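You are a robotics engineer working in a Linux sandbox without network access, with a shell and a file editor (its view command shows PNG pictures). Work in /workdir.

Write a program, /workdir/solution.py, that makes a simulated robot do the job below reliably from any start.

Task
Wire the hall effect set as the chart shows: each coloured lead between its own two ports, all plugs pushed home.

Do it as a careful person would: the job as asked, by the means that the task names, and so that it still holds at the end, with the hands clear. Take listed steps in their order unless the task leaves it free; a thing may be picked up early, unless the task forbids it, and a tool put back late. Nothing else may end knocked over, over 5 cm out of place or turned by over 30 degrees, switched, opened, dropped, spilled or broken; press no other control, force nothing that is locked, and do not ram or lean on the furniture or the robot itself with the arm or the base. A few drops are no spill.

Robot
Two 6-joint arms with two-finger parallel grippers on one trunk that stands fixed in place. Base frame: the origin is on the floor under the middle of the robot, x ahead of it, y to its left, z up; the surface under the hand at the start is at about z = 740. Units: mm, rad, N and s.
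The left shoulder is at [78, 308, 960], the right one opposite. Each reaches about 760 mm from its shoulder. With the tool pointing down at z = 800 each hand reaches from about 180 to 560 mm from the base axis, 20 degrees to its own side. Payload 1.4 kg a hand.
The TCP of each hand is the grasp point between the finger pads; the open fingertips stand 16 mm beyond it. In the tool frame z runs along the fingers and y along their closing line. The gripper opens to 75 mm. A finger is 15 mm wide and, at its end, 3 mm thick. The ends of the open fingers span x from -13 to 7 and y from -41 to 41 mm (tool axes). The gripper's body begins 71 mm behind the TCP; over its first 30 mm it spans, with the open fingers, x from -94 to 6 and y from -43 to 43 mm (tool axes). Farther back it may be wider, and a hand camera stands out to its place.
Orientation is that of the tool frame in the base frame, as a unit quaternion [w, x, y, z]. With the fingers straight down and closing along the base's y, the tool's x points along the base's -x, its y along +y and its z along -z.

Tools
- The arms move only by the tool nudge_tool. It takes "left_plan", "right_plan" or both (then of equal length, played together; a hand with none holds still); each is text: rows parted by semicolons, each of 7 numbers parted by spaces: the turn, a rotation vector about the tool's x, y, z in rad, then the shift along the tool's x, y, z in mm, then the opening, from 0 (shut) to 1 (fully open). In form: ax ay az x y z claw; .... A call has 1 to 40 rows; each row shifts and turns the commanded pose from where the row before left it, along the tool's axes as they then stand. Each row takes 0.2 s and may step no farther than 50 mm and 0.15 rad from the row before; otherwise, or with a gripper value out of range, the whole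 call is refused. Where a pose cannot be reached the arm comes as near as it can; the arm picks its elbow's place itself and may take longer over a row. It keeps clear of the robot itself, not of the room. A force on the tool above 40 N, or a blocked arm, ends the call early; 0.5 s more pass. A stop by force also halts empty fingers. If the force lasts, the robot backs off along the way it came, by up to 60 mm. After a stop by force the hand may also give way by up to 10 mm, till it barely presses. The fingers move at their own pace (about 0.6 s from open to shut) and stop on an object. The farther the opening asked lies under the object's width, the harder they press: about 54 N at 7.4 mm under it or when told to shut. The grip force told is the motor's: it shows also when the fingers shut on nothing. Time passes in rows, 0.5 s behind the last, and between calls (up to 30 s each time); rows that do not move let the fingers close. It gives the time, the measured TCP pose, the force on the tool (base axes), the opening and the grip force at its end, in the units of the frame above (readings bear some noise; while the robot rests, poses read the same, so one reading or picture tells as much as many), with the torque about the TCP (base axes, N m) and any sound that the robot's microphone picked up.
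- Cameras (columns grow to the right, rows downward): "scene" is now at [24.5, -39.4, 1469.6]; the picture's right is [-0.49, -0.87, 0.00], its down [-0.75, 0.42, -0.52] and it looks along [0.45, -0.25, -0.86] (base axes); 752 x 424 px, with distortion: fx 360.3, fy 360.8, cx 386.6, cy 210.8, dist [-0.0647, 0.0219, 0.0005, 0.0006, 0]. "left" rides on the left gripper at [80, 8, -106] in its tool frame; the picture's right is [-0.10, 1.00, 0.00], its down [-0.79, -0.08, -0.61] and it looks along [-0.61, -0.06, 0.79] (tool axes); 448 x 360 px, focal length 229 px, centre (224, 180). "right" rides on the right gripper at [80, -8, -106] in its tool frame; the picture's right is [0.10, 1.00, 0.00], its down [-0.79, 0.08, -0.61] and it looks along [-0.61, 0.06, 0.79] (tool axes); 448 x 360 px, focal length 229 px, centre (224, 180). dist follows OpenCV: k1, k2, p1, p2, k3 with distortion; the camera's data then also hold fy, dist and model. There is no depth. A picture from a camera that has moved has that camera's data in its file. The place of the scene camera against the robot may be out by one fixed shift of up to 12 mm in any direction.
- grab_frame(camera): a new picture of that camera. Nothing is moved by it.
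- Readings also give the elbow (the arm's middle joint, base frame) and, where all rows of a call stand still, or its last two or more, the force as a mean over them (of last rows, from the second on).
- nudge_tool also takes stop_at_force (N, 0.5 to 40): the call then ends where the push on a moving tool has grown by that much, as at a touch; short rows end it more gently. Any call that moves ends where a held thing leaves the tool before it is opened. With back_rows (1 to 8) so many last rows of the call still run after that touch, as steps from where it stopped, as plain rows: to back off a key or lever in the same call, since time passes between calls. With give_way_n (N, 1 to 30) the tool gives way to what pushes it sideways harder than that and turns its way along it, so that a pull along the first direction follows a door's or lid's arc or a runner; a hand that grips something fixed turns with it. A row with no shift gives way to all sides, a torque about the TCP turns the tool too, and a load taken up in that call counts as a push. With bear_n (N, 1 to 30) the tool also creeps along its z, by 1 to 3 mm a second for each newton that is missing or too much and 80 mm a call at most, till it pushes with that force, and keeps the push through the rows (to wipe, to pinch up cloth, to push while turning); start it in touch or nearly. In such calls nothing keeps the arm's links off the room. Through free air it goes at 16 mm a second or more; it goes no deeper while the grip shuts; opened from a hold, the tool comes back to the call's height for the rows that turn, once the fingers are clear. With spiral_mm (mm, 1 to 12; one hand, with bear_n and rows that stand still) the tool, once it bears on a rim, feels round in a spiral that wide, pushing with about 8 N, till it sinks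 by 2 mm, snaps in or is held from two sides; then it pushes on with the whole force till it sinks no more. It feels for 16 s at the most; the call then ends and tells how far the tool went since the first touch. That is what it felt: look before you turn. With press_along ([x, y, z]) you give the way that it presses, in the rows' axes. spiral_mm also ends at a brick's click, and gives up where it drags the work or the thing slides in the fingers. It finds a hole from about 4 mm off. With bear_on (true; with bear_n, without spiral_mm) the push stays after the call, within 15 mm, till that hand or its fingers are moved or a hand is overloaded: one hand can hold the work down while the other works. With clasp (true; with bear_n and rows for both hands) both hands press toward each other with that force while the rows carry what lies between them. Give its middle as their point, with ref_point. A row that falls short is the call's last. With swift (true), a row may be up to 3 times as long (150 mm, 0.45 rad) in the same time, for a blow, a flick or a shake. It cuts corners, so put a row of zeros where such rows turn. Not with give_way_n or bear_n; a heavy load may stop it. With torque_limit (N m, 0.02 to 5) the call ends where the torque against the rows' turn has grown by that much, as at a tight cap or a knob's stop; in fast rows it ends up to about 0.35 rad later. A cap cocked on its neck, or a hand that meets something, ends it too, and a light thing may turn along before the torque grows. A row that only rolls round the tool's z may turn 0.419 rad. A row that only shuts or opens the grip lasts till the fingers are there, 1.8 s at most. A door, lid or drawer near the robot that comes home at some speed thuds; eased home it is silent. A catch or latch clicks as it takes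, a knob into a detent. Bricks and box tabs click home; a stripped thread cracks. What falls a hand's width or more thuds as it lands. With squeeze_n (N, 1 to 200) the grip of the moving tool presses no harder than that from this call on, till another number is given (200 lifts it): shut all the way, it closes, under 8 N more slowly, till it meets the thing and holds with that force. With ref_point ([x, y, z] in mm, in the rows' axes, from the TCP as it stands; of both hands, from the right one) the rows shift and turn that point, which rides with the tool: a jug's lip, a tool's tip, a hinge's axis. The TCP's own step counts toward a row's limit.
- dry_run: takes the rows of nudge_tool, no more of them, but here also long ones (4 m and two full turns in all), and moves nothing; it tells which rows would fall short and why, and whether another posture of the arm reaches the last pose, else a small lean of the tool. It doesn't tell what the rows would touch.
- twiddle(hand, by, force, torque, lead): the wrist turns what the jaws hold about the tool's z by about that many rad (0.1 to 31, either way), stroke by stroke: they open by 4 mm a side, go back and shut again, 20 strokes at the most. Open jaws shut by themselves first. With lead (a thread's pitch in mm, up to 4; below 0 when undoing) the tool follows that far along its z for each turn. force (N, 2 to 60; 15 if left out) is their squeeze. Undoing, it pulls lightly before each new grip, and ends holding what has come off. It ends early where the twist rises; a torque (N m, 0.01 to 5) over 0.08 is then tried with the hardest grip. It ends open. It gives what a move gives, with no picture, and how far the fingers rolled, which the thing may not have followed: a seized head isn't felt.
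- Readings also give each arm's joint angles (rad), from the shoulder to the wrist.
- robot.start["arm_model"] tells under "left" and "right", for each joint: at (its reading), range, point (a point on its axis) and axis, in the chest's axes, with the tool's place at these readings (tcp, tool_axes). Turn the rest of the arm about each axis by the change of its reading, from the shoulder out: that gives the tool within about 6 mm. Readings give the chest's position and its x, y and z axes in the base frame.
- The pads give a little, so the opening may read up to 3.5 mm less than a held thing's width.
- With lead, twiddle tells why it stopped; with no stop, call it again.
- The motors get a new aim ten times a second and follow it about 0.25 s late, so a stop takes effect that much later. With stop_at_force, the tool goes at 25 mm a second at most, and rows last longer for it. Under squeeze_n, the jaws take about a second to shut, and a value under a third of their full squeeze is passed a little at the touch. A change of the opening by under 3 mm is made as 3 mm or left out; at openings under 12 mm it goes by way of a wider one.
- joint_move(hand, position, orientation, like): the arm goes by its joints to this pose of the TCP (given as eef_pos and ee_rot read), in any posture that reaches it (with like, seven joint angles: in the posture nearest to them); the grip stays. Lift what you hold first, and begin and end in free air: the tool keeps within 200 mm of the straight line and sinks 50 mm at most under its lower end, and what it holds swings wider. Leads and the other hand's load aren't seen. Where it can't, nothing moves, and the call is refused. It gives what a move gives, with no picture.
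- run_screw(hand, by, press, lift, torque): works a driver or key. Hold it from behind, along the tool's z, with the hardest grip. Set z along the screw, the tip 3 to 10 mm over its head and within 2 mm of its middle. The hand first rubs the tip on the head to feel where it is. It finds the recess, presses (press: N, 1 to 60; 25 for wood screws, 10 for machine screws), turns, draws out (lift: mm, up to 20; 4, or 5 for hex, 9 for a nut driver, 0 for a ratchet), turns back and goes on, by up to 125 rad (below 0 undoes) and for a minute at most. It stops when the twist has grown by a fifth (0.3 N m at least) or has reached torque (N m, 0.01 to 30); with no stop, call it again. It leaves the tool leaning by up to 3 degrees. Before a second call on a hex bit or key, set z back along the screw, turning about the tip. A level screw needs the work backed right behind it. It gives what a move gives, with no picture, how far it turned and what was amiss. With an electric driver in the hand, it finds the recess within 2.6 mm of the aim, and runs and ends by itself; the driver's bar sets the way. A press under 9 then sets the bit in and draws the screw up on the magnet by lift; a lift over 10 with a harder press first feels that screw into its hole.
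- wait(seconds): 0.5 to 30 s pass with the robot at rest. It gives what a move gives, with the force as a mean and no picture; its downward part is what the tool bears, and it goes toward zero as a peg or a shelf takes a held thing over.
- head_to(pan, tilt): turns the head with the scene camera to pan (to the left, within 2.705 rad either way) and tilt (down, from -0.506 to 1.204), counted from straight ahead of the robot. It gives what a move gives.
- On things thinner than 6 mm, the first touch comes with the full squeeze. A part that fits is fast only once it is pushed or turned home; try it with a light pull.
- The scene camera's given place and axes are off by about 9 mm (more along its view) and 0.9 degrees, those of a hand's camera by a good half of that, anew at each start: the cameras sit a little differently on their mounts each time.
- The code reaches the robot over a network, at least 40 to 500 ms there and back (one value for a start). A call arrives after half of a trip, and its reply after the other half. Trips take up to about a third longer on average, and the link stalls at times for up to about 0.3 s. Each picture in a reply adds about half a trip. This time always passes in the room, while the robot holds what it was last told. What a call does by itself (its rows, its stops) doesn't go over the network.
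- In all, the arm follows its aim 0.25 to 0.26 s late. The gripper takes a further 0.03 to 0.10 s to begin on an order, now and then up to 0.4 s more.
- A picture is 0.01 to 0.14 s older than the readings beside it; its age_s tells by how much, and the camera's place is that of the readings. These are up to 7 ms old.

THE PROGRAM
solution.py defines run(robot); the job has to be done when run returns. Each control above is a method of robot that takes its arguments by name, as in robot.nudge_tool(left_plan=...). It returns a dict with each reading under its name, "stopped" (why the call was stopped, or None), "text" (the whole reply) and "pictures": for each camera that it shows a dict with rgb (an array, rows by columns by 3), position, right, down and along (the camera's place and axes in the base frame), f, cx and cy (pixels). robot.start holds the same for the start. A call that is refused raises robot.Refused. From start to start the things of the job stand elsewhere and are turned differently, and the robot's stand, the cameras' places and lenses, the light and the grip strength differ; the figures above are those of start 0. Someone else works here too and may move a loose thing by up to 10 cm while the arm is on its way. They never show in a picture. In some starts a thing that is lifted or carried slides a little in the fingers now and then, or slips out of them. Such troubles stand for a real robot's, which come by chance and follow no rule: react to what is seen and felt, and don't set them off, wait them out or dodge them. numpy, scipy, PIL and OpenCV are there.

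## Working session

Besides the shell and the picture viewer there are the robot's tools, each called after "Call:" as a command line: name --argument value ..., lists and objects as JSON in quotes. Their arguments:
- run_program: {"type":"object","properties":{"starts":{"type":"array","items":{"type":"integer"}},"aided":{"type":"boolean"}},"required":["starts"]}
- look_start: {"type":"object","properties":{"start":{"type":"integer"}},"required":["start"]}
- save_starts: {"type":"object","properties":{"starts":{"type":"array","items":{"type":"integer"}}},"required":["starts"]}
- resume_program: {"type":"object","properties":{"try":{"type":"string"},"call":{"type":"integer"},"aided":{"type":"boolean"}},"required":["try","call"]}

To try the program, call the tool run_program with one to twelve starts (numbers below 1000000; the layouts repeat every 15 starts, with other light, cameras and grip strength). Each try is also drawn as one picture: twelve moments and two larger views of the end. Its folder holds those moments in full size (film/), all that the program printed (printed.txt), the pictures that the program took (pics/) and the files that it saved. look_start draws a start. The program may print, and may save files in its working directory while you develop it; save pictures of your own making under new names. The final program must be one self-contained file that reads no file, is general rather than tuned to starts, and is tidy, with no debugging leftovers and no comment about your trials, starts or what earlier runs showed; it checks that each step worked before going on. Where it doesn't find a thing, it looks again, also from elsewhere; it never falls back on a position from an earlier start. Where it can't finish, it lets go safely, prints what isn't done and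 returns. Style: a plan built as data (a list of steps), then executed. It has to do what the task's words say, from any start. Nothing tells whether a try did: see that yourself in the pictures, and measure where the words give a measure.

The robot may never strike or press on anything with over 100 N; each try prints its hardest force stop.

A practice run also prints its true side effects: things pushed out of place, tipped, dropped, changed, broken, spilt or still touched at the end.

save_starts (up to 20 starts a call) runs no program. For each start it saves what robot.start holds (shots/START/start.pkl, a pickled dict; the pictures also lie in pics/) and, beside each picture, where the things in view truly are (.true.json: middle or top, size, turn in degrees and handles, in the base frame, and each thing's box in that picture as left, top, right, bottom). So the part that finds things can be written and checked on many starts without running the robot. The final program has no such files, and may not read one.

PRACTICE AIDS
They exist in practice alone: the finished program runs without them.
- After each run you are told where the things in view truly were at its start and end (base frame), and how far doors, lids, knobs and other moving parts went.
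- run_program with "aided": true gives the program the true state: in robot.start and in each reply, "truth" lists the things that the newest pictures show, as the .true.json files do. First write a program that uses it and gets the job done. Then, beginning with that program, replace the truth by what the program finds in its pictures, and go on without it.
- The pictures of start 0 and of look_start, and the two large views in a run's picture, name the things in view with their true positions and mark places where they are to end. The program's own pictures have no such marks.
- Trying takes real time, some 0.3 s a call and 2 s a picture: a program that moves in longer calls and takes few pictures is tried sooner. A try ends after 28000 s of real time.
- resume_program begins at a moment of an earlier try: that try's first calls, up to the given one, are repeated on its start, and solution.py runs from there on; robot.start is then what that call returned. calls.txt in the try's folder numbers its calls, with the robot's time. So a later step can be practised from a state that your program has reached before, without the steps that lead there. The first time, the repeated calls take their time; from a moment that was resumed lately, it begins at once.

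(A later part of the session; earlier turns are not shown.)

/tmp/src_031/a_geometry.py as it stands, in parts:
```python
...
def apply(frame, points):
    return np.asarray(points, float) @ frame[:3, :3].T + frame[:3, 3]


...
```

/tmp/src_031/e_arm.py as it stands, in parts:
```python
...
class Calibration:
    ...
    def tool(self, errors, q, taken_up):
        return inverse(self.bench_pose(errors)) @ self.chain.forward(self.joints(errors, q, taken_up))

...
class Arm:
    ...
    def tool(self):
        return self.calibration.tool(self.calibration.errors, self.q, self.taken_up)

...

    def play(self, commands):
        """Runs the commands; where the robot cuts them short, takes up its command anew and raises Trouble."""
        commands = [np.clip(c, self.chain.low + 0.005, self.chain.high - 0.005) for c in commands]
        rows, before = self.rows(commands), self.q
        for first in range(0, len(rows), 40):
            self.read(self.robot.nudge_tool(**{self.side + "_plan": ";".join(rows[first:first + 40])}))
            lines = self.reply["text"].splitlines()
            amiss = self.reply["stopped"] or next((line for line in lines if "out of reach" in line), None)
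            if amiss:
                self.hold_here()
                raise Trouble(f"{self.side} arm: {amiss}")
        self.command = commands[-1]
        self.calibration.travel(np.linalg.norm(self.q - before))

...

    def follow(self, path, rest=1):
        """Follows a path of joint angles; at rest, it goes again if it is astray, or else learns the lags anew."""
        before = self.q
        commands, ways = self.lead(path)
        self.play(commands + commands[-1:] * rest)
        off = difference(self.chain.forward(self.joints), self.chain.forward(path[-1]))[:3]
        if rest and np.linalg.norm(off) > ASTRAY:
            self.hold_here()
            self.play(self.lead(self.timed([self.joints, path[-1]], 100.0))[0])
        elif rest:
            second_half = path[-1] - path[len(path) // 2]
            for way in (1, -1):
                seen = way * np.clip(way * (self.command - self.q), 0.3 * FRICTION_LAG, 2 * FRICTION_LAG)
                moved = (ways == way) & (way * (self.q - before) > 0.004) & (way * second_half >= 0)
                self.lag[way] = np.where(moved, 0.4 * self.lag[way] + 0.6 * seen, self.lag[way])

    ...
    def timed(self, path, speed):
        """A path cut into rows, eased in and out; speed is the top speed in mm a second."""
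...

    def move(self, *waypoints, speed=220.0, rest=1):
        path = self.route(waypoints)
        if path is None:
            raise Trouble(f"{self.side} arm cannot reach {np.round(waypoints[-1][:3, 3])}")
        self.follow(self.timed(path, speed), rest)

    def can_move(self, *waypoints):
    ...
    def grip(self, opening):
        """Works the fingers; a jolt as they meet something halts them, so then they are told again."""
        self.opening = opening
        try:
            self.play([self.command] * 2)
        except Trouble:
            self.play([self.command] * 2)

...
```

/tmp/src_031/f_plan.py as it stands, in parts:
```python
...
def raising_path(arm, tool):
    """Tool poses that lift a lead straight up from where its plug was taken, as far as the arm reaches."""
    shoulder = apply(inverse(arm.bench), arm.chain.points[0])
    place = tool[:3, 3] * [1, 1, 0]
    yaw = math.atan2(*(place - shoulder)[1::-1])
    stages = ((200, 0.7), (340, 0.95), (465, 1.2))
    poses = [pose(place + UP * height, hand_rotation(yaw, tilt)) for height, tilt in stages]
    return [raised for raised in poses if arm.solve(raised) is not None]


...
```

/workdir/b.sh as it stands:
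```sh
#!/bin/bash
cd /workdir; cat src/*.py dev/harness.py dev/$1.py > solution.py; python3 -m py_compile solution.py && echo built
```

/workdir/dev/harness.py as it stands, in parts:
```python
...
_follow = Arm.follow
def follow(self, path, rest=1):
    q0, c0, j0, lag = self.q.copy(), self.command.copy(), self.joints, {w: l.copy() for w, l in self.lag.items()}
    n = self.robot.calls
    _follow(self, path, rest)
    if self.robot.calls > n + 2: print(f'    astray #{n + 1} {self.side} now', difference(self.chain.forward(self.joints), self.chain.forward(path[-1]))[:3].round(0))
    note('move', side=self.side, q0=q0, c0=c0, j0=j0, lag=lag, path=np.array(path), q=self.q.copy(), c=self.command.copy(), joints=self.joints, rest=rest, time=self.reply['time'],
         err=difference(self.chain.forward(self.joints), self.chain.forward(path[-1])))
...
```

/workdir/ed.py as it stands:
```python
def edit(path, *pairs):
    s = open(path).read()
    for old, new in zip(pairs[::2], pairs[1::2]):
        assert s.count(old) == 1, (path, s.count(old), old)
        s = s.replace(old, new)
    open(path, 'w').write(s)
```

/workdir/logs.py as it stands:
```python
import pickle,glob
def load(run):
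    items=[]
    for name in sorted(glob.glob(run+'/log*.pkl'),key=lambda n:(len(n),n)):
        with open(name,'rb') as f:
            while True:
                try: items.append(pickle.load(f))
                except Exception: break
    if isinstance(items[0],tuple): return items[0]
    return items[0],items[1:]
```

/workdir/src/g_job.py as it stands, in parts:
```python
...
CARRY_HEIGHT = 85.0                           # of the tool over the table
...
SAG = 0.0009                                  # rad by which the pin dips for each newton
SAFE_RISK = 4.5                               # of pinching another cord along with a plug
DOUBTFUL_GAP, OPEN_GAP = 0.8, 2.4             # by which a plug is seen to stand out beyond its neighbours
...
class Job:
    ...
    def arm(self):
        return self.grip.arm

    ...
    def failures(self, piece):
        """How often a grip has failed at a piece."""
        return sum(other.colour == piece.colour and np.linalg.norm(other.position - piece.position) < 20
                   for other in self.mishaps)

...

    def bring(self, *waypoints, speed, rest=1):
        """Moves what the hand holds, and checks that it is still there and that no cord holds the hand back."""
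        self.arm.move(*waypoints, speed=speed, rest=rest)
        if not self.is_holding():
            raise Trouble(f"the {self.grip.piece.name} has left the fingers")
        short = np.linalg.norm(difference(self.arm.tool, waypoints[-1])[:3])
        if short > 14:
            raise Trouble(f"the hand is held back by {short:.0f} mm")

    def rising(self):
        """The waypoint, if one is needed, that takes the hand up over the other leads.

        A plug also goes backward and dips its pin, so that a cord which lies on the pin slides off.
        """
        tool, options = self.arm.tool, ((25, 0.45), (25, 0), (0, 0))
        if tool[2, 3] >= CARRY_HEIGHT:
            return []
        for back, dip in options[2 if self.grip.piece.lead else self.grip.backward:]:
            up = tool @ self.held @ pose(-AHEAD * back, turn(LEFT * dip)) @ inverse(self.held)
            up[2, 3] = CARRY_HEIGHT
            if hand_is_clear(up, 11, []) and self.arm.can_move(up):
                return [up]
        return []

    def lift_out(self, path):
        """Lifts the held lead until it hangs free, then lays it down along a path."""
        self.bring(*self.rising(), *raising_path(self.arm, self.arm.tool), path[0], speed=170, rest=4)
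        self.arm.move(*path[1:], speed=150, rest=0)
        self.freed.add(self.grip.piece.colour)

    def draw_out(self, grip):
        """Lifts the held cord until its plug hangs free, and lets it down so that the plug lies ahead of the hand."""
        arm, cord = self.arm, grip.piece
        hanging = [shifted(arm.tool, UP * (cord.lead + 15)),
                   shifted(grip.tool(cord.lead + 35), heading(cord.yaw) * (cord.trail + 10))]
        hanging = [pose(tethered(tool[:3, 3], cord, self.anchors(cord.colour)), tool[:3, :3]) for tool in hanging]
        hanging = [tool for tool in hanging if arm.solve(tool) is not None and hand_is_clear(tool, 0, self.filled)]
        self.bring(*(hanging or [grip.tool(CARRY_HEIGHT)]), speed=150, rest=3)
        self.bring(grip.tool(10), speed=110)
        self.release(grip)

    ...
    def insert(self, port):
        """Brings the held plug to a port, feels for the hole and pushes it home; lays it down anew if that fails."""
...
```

View /workdir/runs/031_start79/film.png

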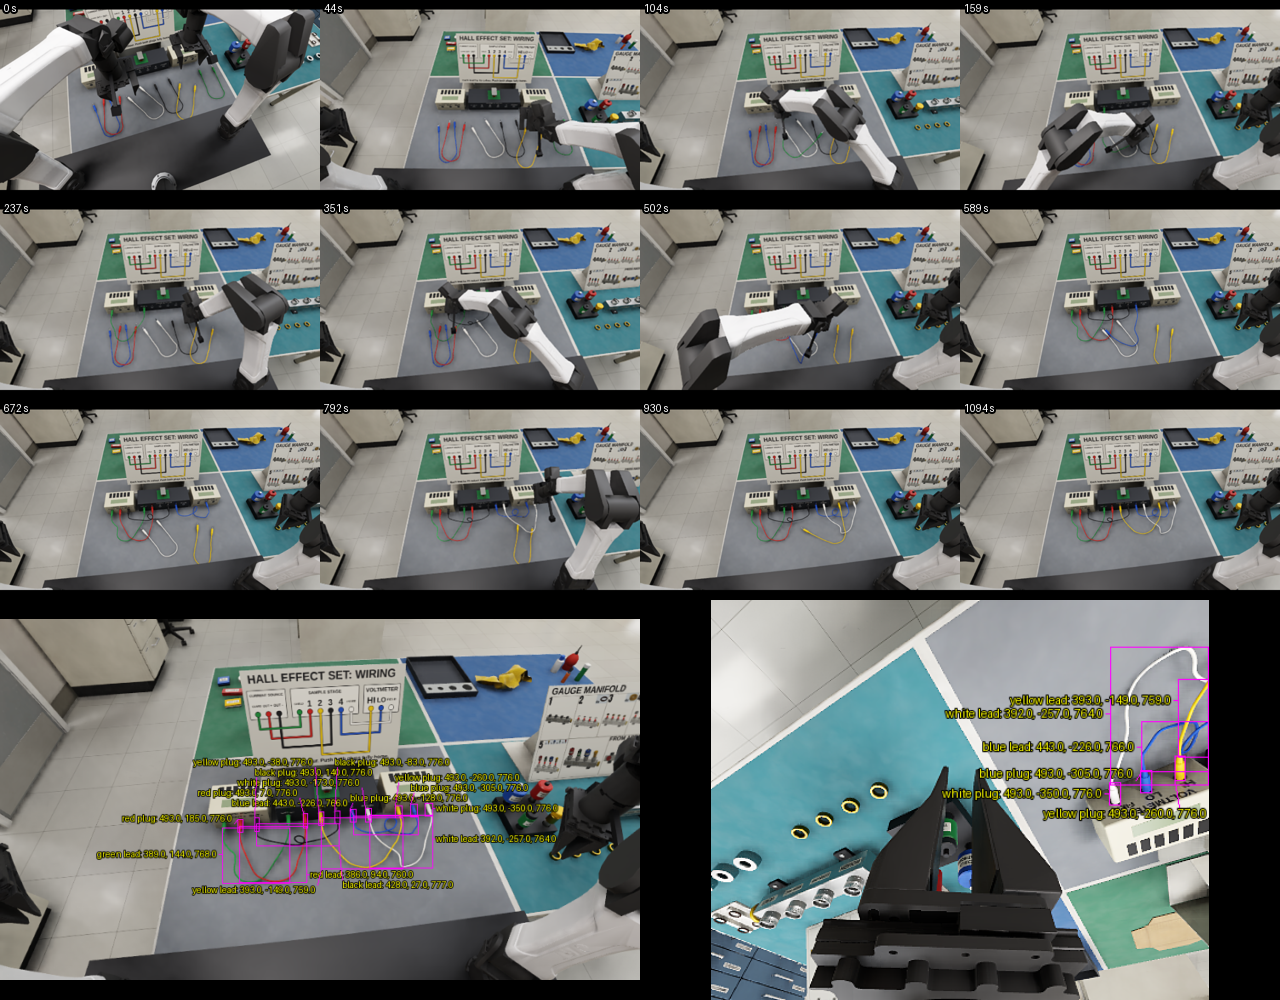

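```bash
cd /workdir; awk '$2>820 && $2<960' runs/031_start79/calls.txt | awk '{printf "%s@%s:%s ", $1,$2,substr($4,1,5)}'; echo; ls runs/031_start79/pics/*.png | tail -24 | xargs -n1 basename | tr '\n' ' '
```

```text
405@820.1:nudge 406@821.9:nudge 407@823.3:nudge 408@825.0:nudge 409@826.9:nudge 410@830.2:nudge 411@830.7:grab_ 412@832.5:dry_r 413@833.1:dry_r 414@836.5:nudge 415@837.0:grab_ 416@839.4:nudge 417@841.2:nudge 418@842.6:nudge 419@844.4:nudge 420@846.1:nudge 421@846.7:dry_r 422@851.7:nudge 423@852.9:joint 424@856.3:nudge 425@858.1:nudge 426@859.5:nudge 427@862.0:nudge 428@863.8:nudge 429@867.0:nudge 430@867.6:grab_ 431@869.5:dry_r 432@870.0:dry_r 433@873.0:nudge 434@873.5:grab_ 435@875.9:nudge 436@877.7:nudge 437@879.1:nudge 438@880.7:nudge 439@882.5:nudge 440@883.1:dry_r 441@891.3:nudge 442@895.3:nudge 443@898.1:nudge 444@898.7:grab_ 445@901.6:nudge 446@903.5:nudge 447@904.9:nudge 448@906.5:nudge 449@910.3:nudge 450@911.5:joint 451@915.9:nudge 452@917.1:joint 453@919.8:nudge 454@921.0:joint 455@922.6:nudge 456@924.2:nudge 457@926.1:nudge 458@929.6:nudge 459@930.0:grab_ 460@932.1:dry_r 461@936.7:nudge 462@937.2:grab_ 463@939.7:nudge 464@941.5:nudge 465@942.9:nudge 466@944.4:nudge 467@946.2:nudge 468@946.8:dry_r 469@951.6:nudge 470@952.1:grab_ 471@955.1:nudge 472@956.9:nudge 473@958.3:nudge 474@959.9:nudge 
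417_right.png 425_right.png 438_scene.png 442_right.png 457_scene.png 461_right.png 476_scene.png 480_right.png 490_right.png 506_scene.png 509_right.png 517_right.png 532_left.png 535_left.png 538_left.png 542_left.png 545_left.png 548_left.png 552_right.png 555_right.png 573_right.png 576_right.png 580_right.png 583_right.png 
```

```bash
cd /workdir; awk '$2>700 && $2<=822' runs/031_start79/calls.txt | awk '{printf "%s@%s:%s ", $1,$2,substr($4,1,5)}'; echo; ls runs/031_start79/pics/*.png | tail -34 | head -14 | xargs -n1 basename | tr '\n' ' '; python3 - <<'EOF'
import glob,cv2,numpy as np
ps=sorted(glob.glob('/workdir/runs/031_start79/pics/*.png'))
ps=[p for p in ps if 395<=int(p.split('/')[-1][:3])<=462]
t=[]
for p in ps:
    im=cv2.imread(p)
    im=cv2.resize(im[130:400,200:536],(420,338)) if 'scene' in p else cv2.resize(im[::-1,::-1],(420,338))
    im=(255*(im/255.)**.7).astype(np.uint8); cv2.putText(im,p.split('/')[-1],(2,14),0,.5,(0,255,255),1); t.append(im)
while len(t)%3: t.append(t[0]*0)
cv2.imwrite('/workdir/v/a.png',np.vstack([np.hstack(t[k:k+3]) for k in range(0,len(t),3)]))
EOF
```

```text
344@700.9:nudge 345@704.9:nudge 346@707.8:nudge 347@708.3:grab_ 348@711.3:nudge 349@713.2:nudge 350@714.6:nudge 351@716.1:nudge 352@717.8:nudge 353@719.9:nudge 354@720.4:grab_ 355@723.3:nudge 356@725.1:nudge 357@726.6:nudge 358@728.2:nudge 359@732.1:nudge 360@733.4:joint 361@737.6:nudge 362@738.8:joint 363@741.3:nudge 364@742.5:joint 365@744.1:nudge 366@745.7:nudge 367@747.5:nudge 368@751.0:nudge 369@751.5:grab_ 370@753.8:dry_r 371@756.8:nudge 372@757.3:grab_ 373@759.7:nudge 374@761.5:nudge 375@762.9:nudge 376@764.5:nudge 377@766.3:nudge 378@766.8:dry_r 379@770.8:nudge 380@771.3:grab_ 381@774.3:nudge 382@776.1:nudge 383@777.5:nudge 384@779.2:nudge 385@783.1:nudge 386@784.3:joint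 387@786.3:nudge 388@788.3:nudge 389@789.9:nudge 390@791.8:nudge 391@794.8:nudge 392@795.3:grab_ 393@797.3:dry_r 394@797.9:dry_r 395@801.3:nudge 396@801.8:grab_ 397@804.2:nudge 398@806.0:nudge 399@807.4:nudge 400@809.0:nudge 401@810.9:nudge 402@811.3:dry_r 403@816.0:nudge 404@817.2:joint 405@820.1:nudge 406@821.9:nudge 
331_scene.png 335_right.png 347_scene.png 350_right.png 358_right.png 374_scene.png 378_right.png 390_right.png 398_right.png 414_scene.png 417_right.png 425_right.png 438_scene.png 442_right.png 
```

View /workdir/v/a.png

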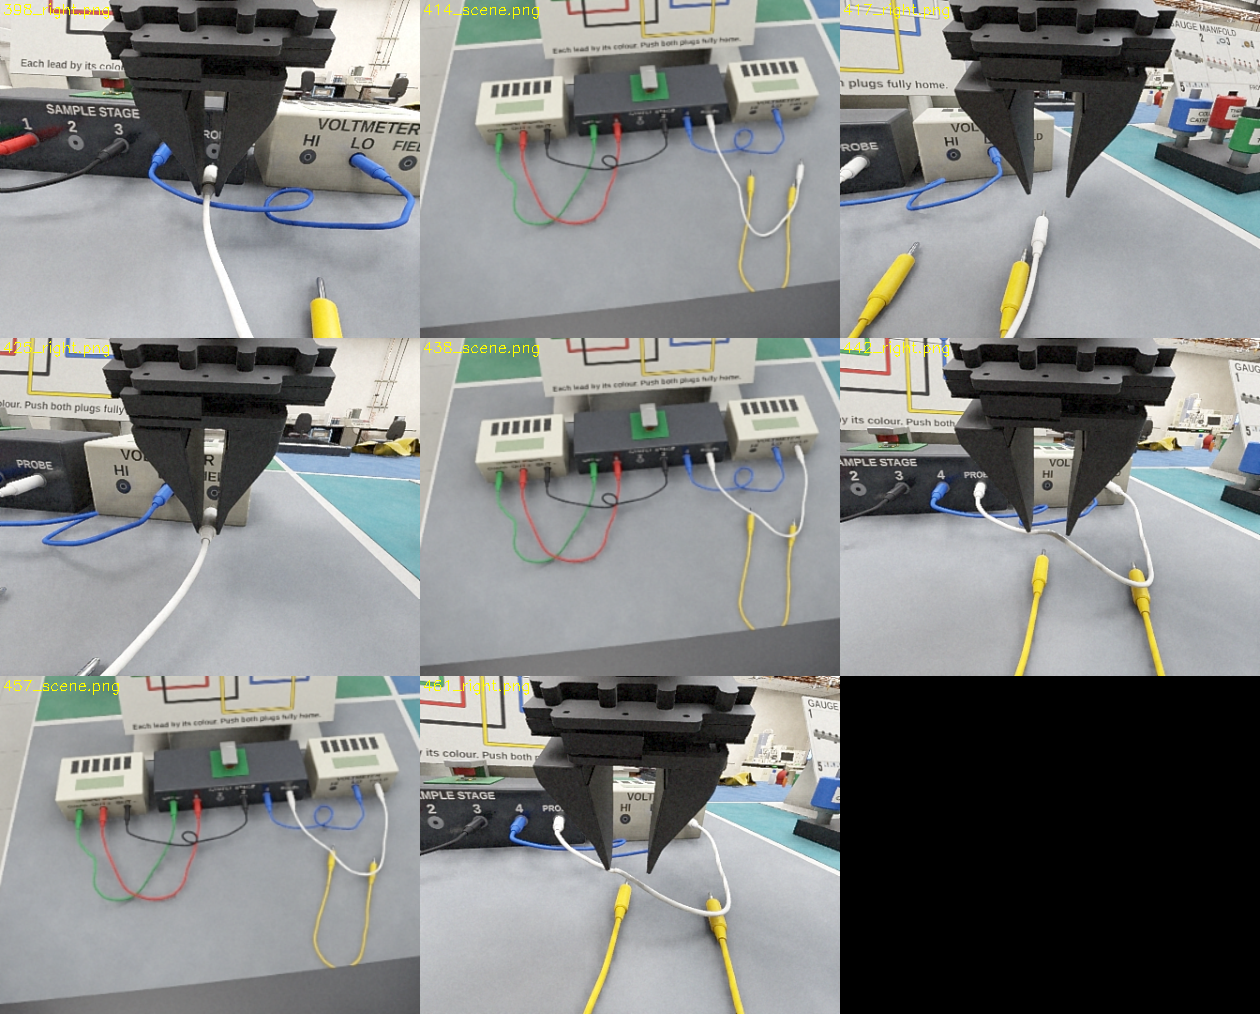

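```bash
cd /workdir; cp solution.py keep/final_031.py; cat > solution.py <<'EOF'
def run(robot):
    print(robot.start["text"])
    print(robot.wait(seconds=1)["text"])
    robot.grab_frame(camera="scene"); robot.grab_frame(camera="right")
EOF
```

```text
(no output)
```

Call:
resume_program --try "031_start79" --call 422

```text
start 79: the program ran to its end; ended at 856 s after 3 calls; force stops 2, the hardest at 49 N; side effects: hs yellow lead a is still touched; hs white lead is still touched; picture: runs/032_start79/film.png
truly, at the start (base frame, mm): blue lead middle [286.0, 178.0, 743.0]; blue plug middle [386.0, 239.0, 745.0], turned -79.0 degrees; blue plug middle [413.0, 157.0, 745.0], turned -83.0 degrees; red lead middle [288.0, 158.0, 743.0]; red plug middle [407.0, 188.0, 745.0], turned -96.0 degrees; red plug middle [397.0, 104.0, 745.0], turned -97.0 degrees; white lead middle [302.0, -41.0, 743.0]; white plug middle [379.0, 54.0, 745.0], turned -59.0 degrees; white plug middle [422.0, -20.0, 745.0], turned -59.0 degrees; black lead middle [303.0, -154.0, 743.0]; black plug middle [411.0, -97.0, 745.0], turned -83.0 degrees; black plug middle [422.0, -182.0, 745.0], turned -84.0 degrees; yellow lead middle [254.0, -212.0, 744.0]; yellow plug middle [376.0, -225.0, 745.0], turned -115.0 degrees; yellow plug middle [338.0, -301.0, 745.0], turned -117.0 degrees; green lead middle [310.0, -406.0, 743.0]
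truly, at the end (base frame, mm): blue lead middle [443.0, -226.0, 766.0]; blue plug middle [493.0, -128.0, 776.0], turned -90.0 degrees; blue plug middle [493.0, -305.0, 776.0], turned -90.0 degrees; red lead middle [386.0, 94.0, 761.0]; red plug middle [493.0, 185.0, 776.0], turned -90.0 degrees; red plug middle [493.0, 7.0, 776.0], turned -90.0 degrees; white lead middle [415.0, -247.0, 838.0]; white plug middle [493.0, -350.0, 776.0], turned 88.0 degrees; white plug middle [493.0, -173.0, 777.0], turned -89.0 degrees; black lead middle [428.0, 27.0, 777.0]; black plug middle [493.0, 140.0, 776.0], turned 90.0 degrees; black plug middle [493.0, -83.0, 776.0], turned -90.0 degrees; yellow lead middle [265.0, -226.0, 803.0]; yellow plug middle [386.0, -219.0, 892.0], turned -75.0 degrees; yellow plug middle [338.0, -306.0, 746.0], turned -114.0 degrees; green lead middle [389.0, 144.0, 768.0]
time: 851.7
left_eef_pos: [226.2, 476.6, 982.1]
left_ee_rot: [-0.015, -0.281, 0.959, -0.017]
left_force: [0.2, 0.1, -0.4]
left_moment: [-0.02, -0.01, -0.01]
left_grip_width: 23.5
left_gripper_force: 0.0
left_joint angles: [-0.787, 0.089, 0.0, 1.733, 1.363, 1.555, -0.218]
left_elbow: [90.9, 330.9, 1223.0]
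right_eef_pos: [371.7, -221.5, 907.7]
right_ee_rot: [0.323, -0.123, 0.938, 0.027]
right_force: [5.6, 1.0, -6.5]
right_moment: [-0.19, 0.16, 0.0]
right_grip_width: 9.5
right_gripper_force: 60.0
right_joint angles: [0.264, -0.166, 0.0, 2.367, 0.283, 1.6, -0.009]
right_elbow: [37.1, -306.0, 1220.1]
right joints allow a turn about the tool's z of: [2.094, -2.094]
chest position: [0.1, 0.0, 960.0]
chest axes: [[1.0, 0.0, -0.0003], [0.0, 1.0, 0.0], [0.0003, 0.0, 1.0]]
head pan, tilt: [-0.101, 0.922]
stops so far: 22, the hardest at 49 N
stopped in row 17 (right hand): the force on the tool passed its limit at 49 N (the readings are from after the stop); the commanded pose is now the measured one
time: 853.7
left_eef_pos: [226.2, 476.6, 982.1]
left_ee_rot: [-0.015, -0.281, 0.959, -0.017]
left_force: [0.3, -0.1, 0.1]
left_mean force: [0.11, -0.34, -0.19]
left_moment: [0.0, -0.01, -0.02]
left_grip_width: 23.5
left_gripper_force: 0.0
left_joint angles: [-0.787, 0.089, 0.0, 1.733, 1.363, 1.555, -0.218]
left_elbow: [90.9, 330.9, 1223.0]
right_eef_pos: [373.0, -221.8, 906.8]
right_ee_rot: [0.322, -0.123, 0.938, 0.026]
right_force: [4.8, 0.8, -6.7]
right_mean force: [3.45, 0.9, -5.6]
right_moment: [-0.09, 0.14, 0.04]
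right_grip_width: 9.5
right_gripper_force: 61.0
right_joint angles: [0.262, -0.162, 0.0, 2.367, 0.278, 1.6, -0.009]
right_elbow: [38.0, -306.0, 1221.0]
chest position: [-0.0, 0.0, 960.0]
chest axes: [[1.0, 0.0, -0.0003], [0.0, 1.0, 0.0], [0.0003, 0.0, 1.0]]
head pan, tilt: [-0.101, 0.922]
stops so far: 22, the hardest at 49 N
```

```bash
cd /workdir; cp keep/final_031.py solution.py; cat src/*.py | cmp - solution.py && echo restored; ls runs/032_start79/pics; python3 - <<'EOF'
import glob,cv2,numpy as np
t=[]
for p in sorted(glob.glob('/workdir/runs/032_start79/pics/*.png'))[-2:]:
    im=cv2.imread(p)
    im=cv2.resize(im[100:424,280:640],(600,540)) if 'scene' in p else cv2.resize(im[::-1,::-1],(672,540))
    im=(255*(im/255.)**.7).astype(np.uint8); cv2.putText(im,p.split('/')[-1],(2,14),0,.5,(0,255,255),1); t.append(im)
cv2.imwrite('/workdir/v/a.png',np.hstack(t))
EOF
```

```text
restored
478_scene.json
478_scene.png
479_right.json
479_right.png
```

View /workdir/v/a.png

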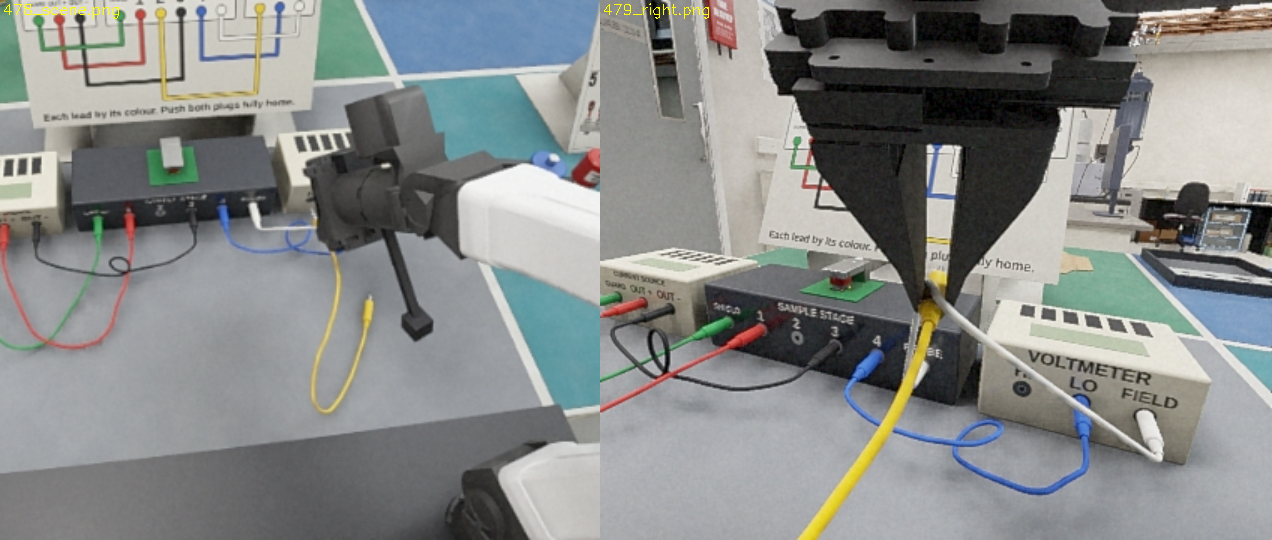

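```bash
cd /workdir
cat > an21.py <<'EOF'
# force stops by step, and end forces of lifts
import glob,sys,numpy as np,collections
from logs import load
F=[]
for pre in sys.argv[1:]:
  for run in sorted(glob.glob('runs/%s_*'%pre)):
    st,LOG=load(run); step='calib'; k=0
    for l in LOG:
        if l['kind']=='step': step=l['name']; k=0
        if l['kind']=='call' and l['name']=='nudge_tool':
            k+=1; r=l['reply']; side=[s for s in('left','right') if s+'_plan' in l['kw']][0]
            rows=np.array([[float(x) for x in t.split()] for t in l['kw'][side+'_plan'].split(';')])
            if r['stopped'] and 'force' in r['stopped']:
                print(run[5:],l['call'],step,k,'rows',len(rows),'mm',np.linalg.norm(rows[:,3:6],axis=1).sum().round(),'open',rows[-1,6].round(2),r['stopped'][11:18].strip(),r['stopped'].split('at ')[1][:5],np.round(r[side+'_eef_pos']))
            if step=='lift_out' and k==1: F.append(r[side+'_force'])
F=np.array(F); print(len(F),np.percentile(np.linalg.norm(F,axis=1),[50,90,100]))
EOF
python3 an21.py 028 030
```

```text
028_start54 187 pick 5 rows 2 mm 0.0 open 0.0 row 2 ( 40 N  [431. 175. 754.]
028_start54 267 pick 5 rows 2 mm 0.0 open 0.0 row 1 ( 40 N  [ 418. -395.  761.]
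028_start55 111 insert 22 rows 15 mm 347.0 open 0.0 row 8 ( 40 N  [ 488. -357.  797.]
028_start62 291 insert 20 rows 15 mm 328.0 open 0.0 row 6 ( 40 N  [530.  53. 790.]
028_start62 293 insert 21 rows 16 mm 348.0 open 0.0 row 8 ( 40 N  [530.  53. 790.]
028_start62 295 insert 22 rows 16 mm 368.0 open 0.0 row 7 ( 40 N  [531.  53. 790.]
028_start62 311 insert 33 rows 15 mm 327.0 open 0.0 row 14 40 N  [531.  53. 790.]
028_start62 313 insert 34 rows 16 mm 346.0 open 0.0 row 7 ( 40 N  [531.  53. 791.]
028_start62 315 insert 35 rows 16 mm 365.0 open 0.0 row 7 ( 40 N  [531.  53. 790.]
028_start62 407 insert 38 rows 14 mm 311.0 open 0.0 row 6 ( 40 N  [529.  53. 791.]
028_start62 411 insert 40 rows 15 mm 351.0 open 0.0 row 7 ( 40 N  [529.  53. 791.]
028_start62 606 pick 5 rows 2 mm 0.0 open 0.0 row 2 ( 40 N  [359. 273. 760.]
028_start63 486 insert 27 rows 15 mm 321.0 open 0.0 row 8 ( 40 N  [ 531. -256.  783.]
030_start64 53 pick 5 rows 2 mm 0.0 open 0.0 row 2 ( 40 N  [ 419. -371.  759.]
030_start64 413 pick 5 rows 2 mm 0.0 open 0.0 row 2 ( 40 N  [ 366. -214.  759.]
030_start65 180 insert 10 rows 15 mm 355.0 open 0.0 row 8 ( 40 N  [ 538. -222.  794.]
030_start65 200 insert 23 rows 15 mm 351.0 open 0.0 row 7 ( 40 N  [ 538. -228.  799.]
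030_start65 373 insert 26 rows 15 mm 294.0 open 0.0 row 15 40 N  [536. 182. 785.]
030_start65 377 insert 28 rows 15 mm 354.0 open 0.0 row 7 ( 40 N  [535. 181. 784.]
030_start66 351 pick 5 rows 2 mm 0.0 open 0.0 row 2 ( 40 N  [ 405. -327.  759.]
030_start67 137 pick 5 rows 2 mm 0.0 open 0.0 row 2 ( 40 N  [344.  63. 756.]
030_start67 378 insert 8 rows 14 mm 287.0 open 0.0 row 13 40 N  [536. -45. 788.]
030_start67 380 insert 9 rows 15 mm 305.0 open 0.0 row 8 ( 40 N  [538. -45. 788.]
030_start67 382 insert 10 rows 15 mm 323.0 open 0.0 row 7 ( 40 N  [537. -45. 788.]
030_start68 181 pick 5 rows 2 mm 0.0 open 0.0 row 2 ( 40 N  [419. 327. 760.]
030_start69 258 insert 8 rows 14 mm 294.0 open 0.0 row 14 40 N  [526.   6. 794.]
030_start69 260 insert 9 rows 15 mm 314.0 open 0.0 row 8 ( 40 N  [526.   5. 793.]
030_start69 262 insert 10 rows 15 mm 333.0 open 0.0 row 8 ( 40 N  [525.   5. 793.]
030_start75 176 pick 5 rows 2 mm 0.0 open 0.0 row 2 ( 40 N  [434. 176. 755.]
126 [10.8493625  15.60019787 17.64567936]
```

```bash
cd /workdir; cat > solution.py <<'EOF'
import numpy as np
from scipy.spatial.transform import Rotation
def run(robot):
    r = robot.start
    def go(dz, n, **kw):
        nonlocal r
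        w, x, y, z = r["right_ee_rot"]
        v = Rotation.from_quat([x, y, z, w]).inv().apply([0, 0, dz])
        r = robot.nudge_tool(right_plan=";".join(["0 0 0 %.2f %.2f %.2f 0" % tuple(v)] * n), **kw)
        print(dz, n, kw, r["time"], r["right_eef_pos"], r["right_force"], r["right_grip_width"], r["stopped"], [l for l in r["text"].splitlines() if l.startswith(("heard", "stops"))])
    go(-25, 4)
    go(30, 8, stop_at_force=20)
    go(-25, 4)
    go(30, 8, stop_at_force=14)
    go(-25, 4)
    go(12, 20)
    go(-25, 4)
    go(45, 6)
    robot.grab_frame(camera="right")
EOF
```

```text
(no output)
```

Call:
resume_program --try "031_start79" --call 422

```text
start 79: the program ran to its end; ended at 880 s after 9 calls; force stops 3, the hardest at 56 N; side effects: hs yellow lead a is still touched; hs white lead is still touched; picture: runs/033_start79/film.png
truly, at the start (base frame, mm): blue lead middle [286.0, 178.0, 743.0]; blue plug middle [386.0, 239.0, 745.0], turned -79.0 degrees; blue plug middle [413.0, 157.0, 745.0], turned -83.0 degrees; red lead middle [288.0, 158.0, 743.0]; red plug middle [407.0, 188.0, 745.0], turned -96.0 degrees; red plug middle [397.0, 104.0, 745.0], turned -97.0 degrees; white lead middle [302.0, -41.0, 743.0]; white plug middle [379.0, 54.0, 745.0], turned -59.0 degrees; white plug middle [422.0, -20.0, 745.0], turned -59.0 degrees; black lead middle [303.0, -154.0, 743.0]; black plug middle [411.0, -97.0, 745.0], turned -83.0 degrees; black plug middle [422.0, -182.0, 745.0], turned -84.0 degrees; yellow lead middle [254.0, -212.0, 744.0]; yellow plug middle [376.0, -225.0, 745.0], turned -115.0 degrees; yellow plug middle [338.0, -301.0, 745.0], turned -117.0 degrees; green lead middle [310.0, -406.0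, 743.0]
truly, at the end (base frame, mm): blue lead middle [443.0, -226.0, 766.0]; blue plug middle [493.0, -128.0, 776.0], turned -90.0 degrees; blue plug middle [493.0, -305.0, 776.0], turned -90.0 degrees; red lead middle [386.0, 94.0, 761.0]; red plug middle [493.0, 185.0, 776.0], turned -90.0 degrees; red plug middle [493.0, 7.0, 776.0], turned -90.0 degrees; white lead middle [420.0, -249.0, 841.0]; white plug middle [493.0, -350.0, 776.0], turned 88.0 degrees; white plug middle [492.0, -173.0, 777.0], turned -89.0 degrees; black lead middle [428.0, 27.0, 777.0]; black plug middle [493.0, 140.0, 776.0], turned 90.0 degrees; black plug middle [493.0, -83.0, 776.0], turned -90.0 degrees; yellow lead middle [286.0, -225.0, 805.0]; yellow plug middle [394.0, -225.0, 898.0], turned -77.0 degrees; yellow plug middle [352.0, -324.0, 746.0], turned -138.0 degrees; green lead middle [389.0, 144.0, 768.0]
-25 4 {} 853.5 [369.7, -221.3, 812.6] [1.1, 0.1, 2.9] 9.5 None ['stops so far: 22, the hardest at 49 N']
30 8 {'stop_at_force': 20} 859.9 [374.2, -222.1, 906.9] [5.6, 2.6, -4.3] 9.5 stopped in row 5 (right hand): the force on the tool changed by as much as was asked; the commanded pose now lies on the row's line, as far along as the tool got ['stops so far: 22, the hardest at 49 N']
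-25 4 {} 861.8 [367.6, -223.5, 811.0] [-0.2, -0.2, 3.9] 9.5 None ['stops so far: 22, the hardest at 49 N']
30 8 {'stop_at_force': 14} 867.8 [372.2, -222.6, 904.8] [4.7, 1.1, -2.3] 9.5 stopped in row 5 (right hand): the force on the tool changed by as much as was asked; the commanded pose now lies on the row's line, as far along as the tool got ['stops so far: 22, the hardest at 49 N']
-25 4 {} 869.6 [366.4, -223.5, 805.6] [1.1, 0.3, 4.4] 9.5 None ['stops so far: 22, the hardest at 49 N']
12 20 {} 874.6 [376.1, -223.5, 910.2] [5.1, 1.3, -5.4] 9.5 stopped in row 16 (right hand): the force on the tool passed its limit at 49 N (the readings are from after the stop); the commanded pose is now the measured one ['stops so far: 23, the hardest at 49 N']
-25 4 {} 876.4 [371.9, -224.0, 815.5] [1.2, -0.6, 3.7] 9.5 None ['stops so far: 23, the hardest at 49 N']
45 6 {} 879.3 [380.7, -225.9, 913.3] [5.1, 1.2, -4.5] 9.5 stopped in row 6 (right hand): the force on the tool passed its limit at 56 N (the readings are from after the stop); the commanded pose is now the measured one ['stops so far: 24, the hardest at 56 N']
```

```bash
cd /workdir; cp keep/final_031.py solution.py
```

```text
(no output)
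```

```bash
cd /workdir; cat > /tmp/t4.py <<'EOF'
import sys; sys.path.insert(0, '/workdir')
from ed import edit
edit('src/e_arm.py',
'''    def play(self, commands):
''', '''    def play(self, commands, **guard):
''',
'''nudge_tool(**{self.side + "_plan": ";".join(rows[first:first + 40])}))''', '''nudge_tool(**{self.side + "_plan": ";".join(rows[first:first + 40])}, **guard))''',
'''    def follow(self, path, rest=1):
''', '''    def follow(self, path, rest=1, **guard):
''',
'''        self.play(commands + commands[-1:] * rest)
''', '''        self.play(commands + commands[-1:] * rest, **guard)
''',
'''self.timed([self.joints, path[-1]], 100.0))[0])''', '''self.timed([self.joints, path[-1]], 100.0))[0], **guard)''',
'''    def move(self, *waypoints, speed=220.0, rest=1):
''', '''    def move(self, *waypoints, speed=220.0, rest=1, **guard):
        """Goes through waypoints; guard may give a stop_at_force."""
''',
'''        self.follow(self.timed(path, speed), rest)
''', '''        self.follow(self.timed(path, speed), rest, **guard)
''')
edit('src/f_plan.py', '((200, 0.7), (340', '((215, 0.7), (340')
edit('src/g_job.py',
'''SAFE_RISK = 4.5 ''', '''TUGS = (20, 25, 30, 35)                       # that end a lift, at the first try with a piece and at later ones
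SAFE_RISK = 4.5 ''',
'''    def bring(self, *waypoints, speed, rest=1):
''', '''    def bring(self, *waypoints, speed, rest=1, **guard):
''',
'''        self.arm.move(*waypoints, speed=speed, rest=rest)
''', '''        self.arm.move(*waypoints, speed=speed, rest=rest, **guard)
''',
'''    def rising(self):
''', '''    def lift_gently(self, *waypoints):
        """Lifts what the hand holds slowly, and stops at a tug, for a wired cord may have caught on it."""
        tug = TUGS[min(self.failures(self.grip.piece), len(TUGS) - 1)]
        self.bring(*waypoints, speed=150, stop_at_force=tug)

    def rising(self):
''',
'''        self.bring(*self.rising(), *raising_path(self.arm, self.arm.tool), path[0], speed=170, rest=4)
''', '''        stages = [*raising_path(self.arm, self.arm.tool), path[0]]
        self.lift_gently(*self.rising(), stages[0])
        self.bring(*stages, speed=170, rest=4)
''',
'''        self.bring(*(hanging or [grip.tool(CARRY_HEIGHT)]), speed=150, rest=3)
''', '''        hanging = hanging or [grip.tool(CARRY_HEIGHT)]
        self.lift_gently(hanging[0])
        self.bring(*hanging, speed=150, rest=3)
''')
edit('dev/harness.py', 'def follow(self, path, rest=1):', 'def follow(self, path, rest=1, **guard):', '_follow(self, path, rest)\n', '_follow(self, path, rest, **guard)\n')
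EOF
python3 /tmp/t4.py; awk 'length>120' src/*.py; ./b.sh m1; rm -rf /tmp/src_034; cp -r src /tmp/src_034
```

```text
built
```

Call:
run_program --starts '[88,89,90,91,92,93,94,95,96,97,98,99]' --aided true

```text
start 88: the program ran to its end; ended at 753 s after 448 calls; force stops 0; side effects: none; picture: runs/034_start88/film.png
truly, at the start (base frame, mm): blue lead middle [273.0, 139.0, 742.0]; blue plug middle [345.0, 238.0, 745.0], turned -56.0 degrees; blue plug middle [392.0, 168.0, 745.0], turned -56.0 degrees; red lead middle [379.0, 57.0, 743.0]; red plug middle [471.0, 120.0, 745.0], turned -83.0 degrees; red plug middle [511.0, 38.0, 745.0], turned -79.0 degrees; white lead middle [392.0, 41.0, 743.0]; white plug middle [521.0, 67.0, 745.0], turned -92.0 degrees; white plug middle [490.0, -7.0, 745.0], turned -95.0 degrees; black lead middle [369.0, -70.0, 743.0]; black plug middle [489.0, -93.0, 745.0], turned -121.0 degrees; black plug middle [445.0, -166.0, 745.0], turned -121.0 degrees; yellow lead middle [369.0, -357.0, 743.0]; yellow plug middle [466.0, -284.0, 745.0], turned -68.0 degrees; yellow plug middle [492.0, -364.0, 745.0], turned -76.0 degrees; green lead middle [344.0, -470.0, 743.0]
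truly, at the end (base frame, mm): blue lead middle [450.0, -254.0, 774.0]; blue plug middle [543.0, -355.0, 776.0], turned 85.0 degrees; blue plug middle [543.0, -178.0, 776.0], turned -90.0 degrees; red lead middle [437.0, 45.0, 755.0]; red plug middle [543.0, 135.0, 776.0], turned -90.0 degrees; red plug middle [543.0, -43.0, 776.0], turned -90.0 degrees; white lead middle [444.0, -326.0, 765.0]; white plug middle [543.0, -400.0, 776.0], turned 90.0 degrees; white plug middle [543.0, -223.0, 776.0], turned -90.0 degrees; black lead middle [442.0, -23.0, 762.0]; black plug middle [543.0, 90.0, 776.0], turned -90.0 degrees; black plug middle [543.0, -133.0, 776.0], turned -90.0 degrees; yellow lead middle [444.0, -195.0, 760.0]; yellow plug middle [543.0, -88.0, 776.0], turned -90.0 degrees; yellow plug middle [543.0, -310.0, 776.0], turned -90.0 degrees; green lead middle [457.0, 95.0, 761.0]
                                                                                                                                                                                                                                                                                                                                                                                                                                                                                                                                                                                                                                                                                                                                                                                                                                                                                                                                                                                                                                                                                                                                                                                                                                                                                                                                                                                                                                                                                                                                                   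                                                                                                                                                                                                                                                                                                                                                                                                                                                                                                                                                                                                                                                                                                                                                                                                                                                                                                                                                                                                                   
FILLED 12 time 752 calls 448

start 89: the program ran to its end; ended at 1341 s after 632 calls; force stops 1, the hardest at 40 N; side effects: none; picture: runs/034_start89/film.png
truly, at the start (base frame, mm): blue lead middle [259.0, 91.0, 742.0]; blue plug middle [338.0, 184.0, 745.0], turned -61.0 degrees; blue plug middle [380.0, 110.0, 745.0], turned -61.0 degrees; red lead middle [293.0, -35.0, 744.0]; red plug middle [392.0, 35.0, 745.0], turned -75.0 degrees; red plug middle [415.0, -47.0, 745.0], turned -76.0 degrees; white lead middle [351.0, -49.0, 743.0]; white plug middle [468.0, -10.0, 745.0], turned -92.0 degrees; white plug middle [463.0, -95.0, 745.0], turned -92.0 degrees; black lead middle [388.0, -243.0, 743.0]; black plug middle [509.0, -223.0, 745.0], turned -101.0 degrees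; black plug middle [492.0, -307.0, 745.0], turned -100.0 degrees; yellow lead middle [308.0, -212.0, 743.0]; yellow plug middle [427.0, -180.0, 745.0], turned -94.0 degrees; yellow plug middle [418.0, -264.0, 745.0], turned -99.0 degrees; green lead middle [249.0, -418.0, 742.0]
truly, at the end (base frame, mm): blue lead middle [437.0, -274.0, 769.0]; blue plug middle [543.0, -355.0, 776.0], turned 90.0 degrees; blue plug middle [543.0, -178.0, 776.0], turned -90.0 degrees; red lead middle [453.0, 51.0, 767.0]; red plug middle [543.0, -42.0, 776.0], turned -90.0 degrees; red plug middle [543.0, 135.0, 776.0], turned -89.0 degrees; white lead middle [441.0, -309.0, 759.0]; white plug middle [543.0, -400.0, 776.0], turned 90.0 degrees; white plug middle [543.0, -223.0, 776.0], turned -90.0 degrees; black lead middle [462.0, -45.0, 769.0]; black plug middle [543.0, 90.0, 776.0], turned 90.0 degrees; black plug middle [543.0, -133.0, 776.0], turned -90.0 degrees; yellow lead middle [447.0, -183.0, 758.0]; yellow plug middle [543.0, -88.0, 776.0], turned -90.0 degrees; yellow plug middle [543.0, -310.0, 776.0], turned -91.0 degrees; green lead middle [443.0, 94.0, 773.0]
                                                                                                                                                                                                                                                                                                                                                                                                                                                                                                                                                                                                                                                                                                                                                                                                                                                                                                                                                                                                                                                                                                                                                                                                                                                           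                                                                                                                                                                                                                                                                                                                                                                                                                                                                                                                                                                                                                                                                                                                                                                                                                                                                                                                                                                                                                                                                                                                                                                                                                                                                                                          
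FILLED 12 time 1340 calls 632

start 90: the program ran to its end; ended at 1298 s after 745 calls; force stops 1, the hardest at 40 N; side effects: none; picture: runs/034_start90/film.png
truly, at the start (base frame, mm): blue lead middle [335.0, 130.0, 743.0]; blue plug middle [448.0, 176.0, 745.0], turned -88.0 degrees; blue plug middle [450.0, 91.0, 745.0], turned -88.0 degrees; red lead middle [342.0, 29.0, 743.0]; red plug middle [463.0, 48.0, 745.0], turned -101.0 degrees; red plug middle [446.0, -35.0, 745.0], turned -101.0 degrees; white lead middle [318.0, -25.0, 743.0]; white plug middle [436.0, 4.0, 745.0], turned -97.0 degrees; white plug middle [426.0, -81.0, 745.0], turned -97.0 degrees; black lead middle [395.0, -143.0, 743.0]; black plug middle [510.0, -101.0, 745.0], turned -91.0 degrees; black plug middle [509.0, -186.0, 745.0], turned -91.0 degrees; yellow lead middle [289.0, -243.0, 743.0]; yellow plug middle [408.0, -271.0, 745.0], turned -124.0 degrees; yellow plug middle [361.0, -342.0, 746.0], turned -123.0 degrees; green lead middle [376.0, -367.0, 743.0]
truly, at the end (base frame, mm): blue lead middle [447.0, -274.0, 766.0]; blue plug middle [543.0, -178.0, 776.0], turned 90.0 degrees; blue plug middle [543.0, -355.0, 776.0], turned -90.0 degrees; red lead middle [454.0, 44.0, 773.0]; red plug middle [543.0, 135.0, 776.0], turned -90.0 degrees; red plug middle [543.0, -42.0, 776.0], turned 90.0 degrees; white lead middle [439.0, -322.0, 764.0]; white plug middle [543.0, -400.0, 776.0], turned 90.0 degrees; white plug middle [543.0, -223.0, 776.0], turned -90.0 degrees; black lead middle [447.0, -22.0, 763.0]; black plug middle [543.0, 90.0, 776.0], turned -90.0 degrees; black plug middle [543.0, -133.0, 776.0], turned -90.0 degrees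; yellow lead middle [464.0, -207.0, 785.0]; yellow plug middle [543.0, -88.0, 776.0], turned 90.0 degrees; yellow plug middle [543.0, -310.0, 776.0], turned 91.0 degrees; green lead middle [471.0, 85.0, 777.0]
                                                                                                                                                                                                                                                                                                                                                                                                                                                                                                                                                                                                                                                                                                                                                                                                                                                                                                                                                                                                                                                                                                                                                                                                                                                                                                                                                                                                                                                                                                                                                                                                                                                                                                                                                                                                                                                                                                                                                                                                                                                                                                                                                                                                                                                                             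                                                                                                                                                                                                                                                                                        
FILLED 12 time 1298 calls 745

start 91: the program ran to its end; ended at 812 s after 481 calls; force stops 0; side effects: none; picture: runs/034_start91/film.png
truly, at the start (base frame, mm): blue lead middle [303.0, 270.0, 743.0]; blue plug middle [404.0, 339.0, 745.0], turned -76.0 degrees; blue plug middle [424.0, 256.0, 745.0], turned -76.0 degrees; red lead middle [293.0, 134.0, 743.0]; red plug middle [390.0, 207.0, 745.0], turned -74.0 degrees; red plug middle [414.0, 125.0, 745.0], turned -74.0 degrees; white lead middle [299.0, 14.0, 743.0]; white plug middle [415.0, 51.0, 745.0], turned -93.0 degrees; white plug middle [412.0, -34.0, 745.0], turned -93.0 degrees; black lead middle [253.0, -126.0, 743.0]; black plug middle [370.0, -88.0, 745.0], turned -92.0 degrees; black plug middle [366.0, -173.0, 745.0], turned -92.0 degrees; yellow lead middle [321.0, -278.0, 743.0]; yellow plug middle [438.0, -242.0, 745.0], turned -93.0 degrees; yellow plug middle [433.0, -327.0, 745.0], turned -93.0 degrees; green lead middle [328.0, -394.0, 743.0]
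truly, at the end (base frame, mm): blue lead middle [385.0, -214.0, 765.0]; blue plug middle [493.0, -128.0, 776.0], turned -90.0 degrees; blue plug middle [493.0, -305.0, 776.0], turned -90.0 degrees; red lead middle [386.0, 96.0, 757.0]; red plug middle [493.0, 185.0, 776.0], turned -90.0 degrees; red plug middle [493.0, 7.0, 776.0], turned -90.0 degrees; white lead middle [387.0, -265.0, 760.0]; white plug middle [493.0, -350.0, 776.0], turned 90.0 degrees; white plug middle [493.0, -173.0, 776.0], turned -90.0 degrees; black lead middle [395.0, 33.0, 764.0]; black plug middle [493.0, -83.0, 776.0], turned -90.0 degrees; black plug middle [493.0, 140.0, 776.0], turned 89.0 degrees; yellow lead middle [394.0, -151.0, 758.0]; yellow plug middle [493.0, -38.0, 776.0], turned -90.0 degrees; yellow plug middle [493.0, -260.0, 776.0], turned -90.0 degrees; green lead middle [408.0, 147.0, 758.0]
                                                                                                                                                                                                                                                                                                                                                                                                                                                                                                                                                                                                                                                                                                                                                                                                                                                                                                                                                                                                                                                                                                                                                                                                                                                                                                                                                                                                                                                                                                                                                     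                                                                                                                                                                                                                                                                                                                                                                                                                                                                                                                                                                                                                                                                                                                                                                                                                                                                                                                                                                                                                 
FILLED 12 time 812 calls 481

start 92: the program ran to its end; ended at 1195 s after 625 calls; force stops 0; side effects: none; picture: runs/034_start92/film.png
truly, at the start (base frame, mm): blue lead middle [269.0, 215.0, 742.0]; blue plug middle [370.0, 283.0, 745.0], turned -77.0 degrees; blue plug middle [390.0, 200.0, 745.0], turned -77.0 degrees; red lead middle [337.0, 72.0, 743.0]; red plug middle [436.0, 144.0, 745.0], turned -72.0 degrees; red plug middle [459.0, 64.0, 745.0], turned -79.0 degrees; white lead middle [366.0, 59.0, 743.0]; white plug middle [481.0, 103.0, 745.0], turned -90.0 degrees; white plug middle [480.0, 17.0, 745.0], turned -85.0 degrees; black lead middle [385.0, -69.0, 743.0]; black plug middle [494.0, -15.0, 745.0], turned -84.0 degrees; black plug middle [503.0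, -99.0, 745.0], turned -84.0 degrees; yellow lead middle [309.0, -154.0, 743.0]; yellow plug middle [431.0, -154.0, 745.0], turned -110.0 degrees; yellow plug middle [402.0, -233.0, 745.0], turned -110.0 degrees; green lead middle [321.0, -292.0, 743.0]
truly, at the end (base frame, mm): blue lead middle [492.0, -183.0, 763.0]; blue plug middle [543.0, -78.0, 776.0], turned -90.0 degrees; blue plug middle [543.0, -255.0, 776.0], turned -91.0 degrees; red lead middle [495.0, 162.0, 761.0]; red plug middle [543.0, 235.0, 776.0], turned -90.0 degrees; red plug middle [543.0, 58.0, 776.0], turned -90.0 degrees; white lead middle [485.0, -219.0, 758.0]; white plug middle [543.0, -123.0, 776.0], turned -90.0 degrees; white plug middle [543.0, -300.0, 776.0], turned -90.0 degrees; black lead middle [445.0, 80.0, 760.0]; black plug middle [543.0, 190.0, 776.0], turned -89.0 degrees; black plug middle [543.0, -33.0, 776.0], turned -90.0 degrees; yellow lead middle [443.0, -98.0, 759.0]; yellow plug middle [543.0, 12.0, 776.0], turned -90.0 degrees; yellow plug middle [543.0, -210.0, 776.0], turned -90.0 degrees; green lead middle [436.0, 191.0, 758.0]
                                                                                                                                                                                                                                                                                                                                                                                                                                                                                                                                                                                                                                                                                                                                                                                                                                                                                                                                                                                                                                                                                                                                                                                                                                                                                     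                                                                                                                                                                                                                                                                                                                                                                                                                                                                                                                                                                                                                                                                                                                                                                                                                                                                                                                                                                                                                                                                                                                                                                                                                                                                                
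FILLED 12 time 1195 calls 625

start 93: the program ran to its end; ended at 1072 s after 600 calls; force stops 0; side effects: none; picture: runs/034_start93/film.png
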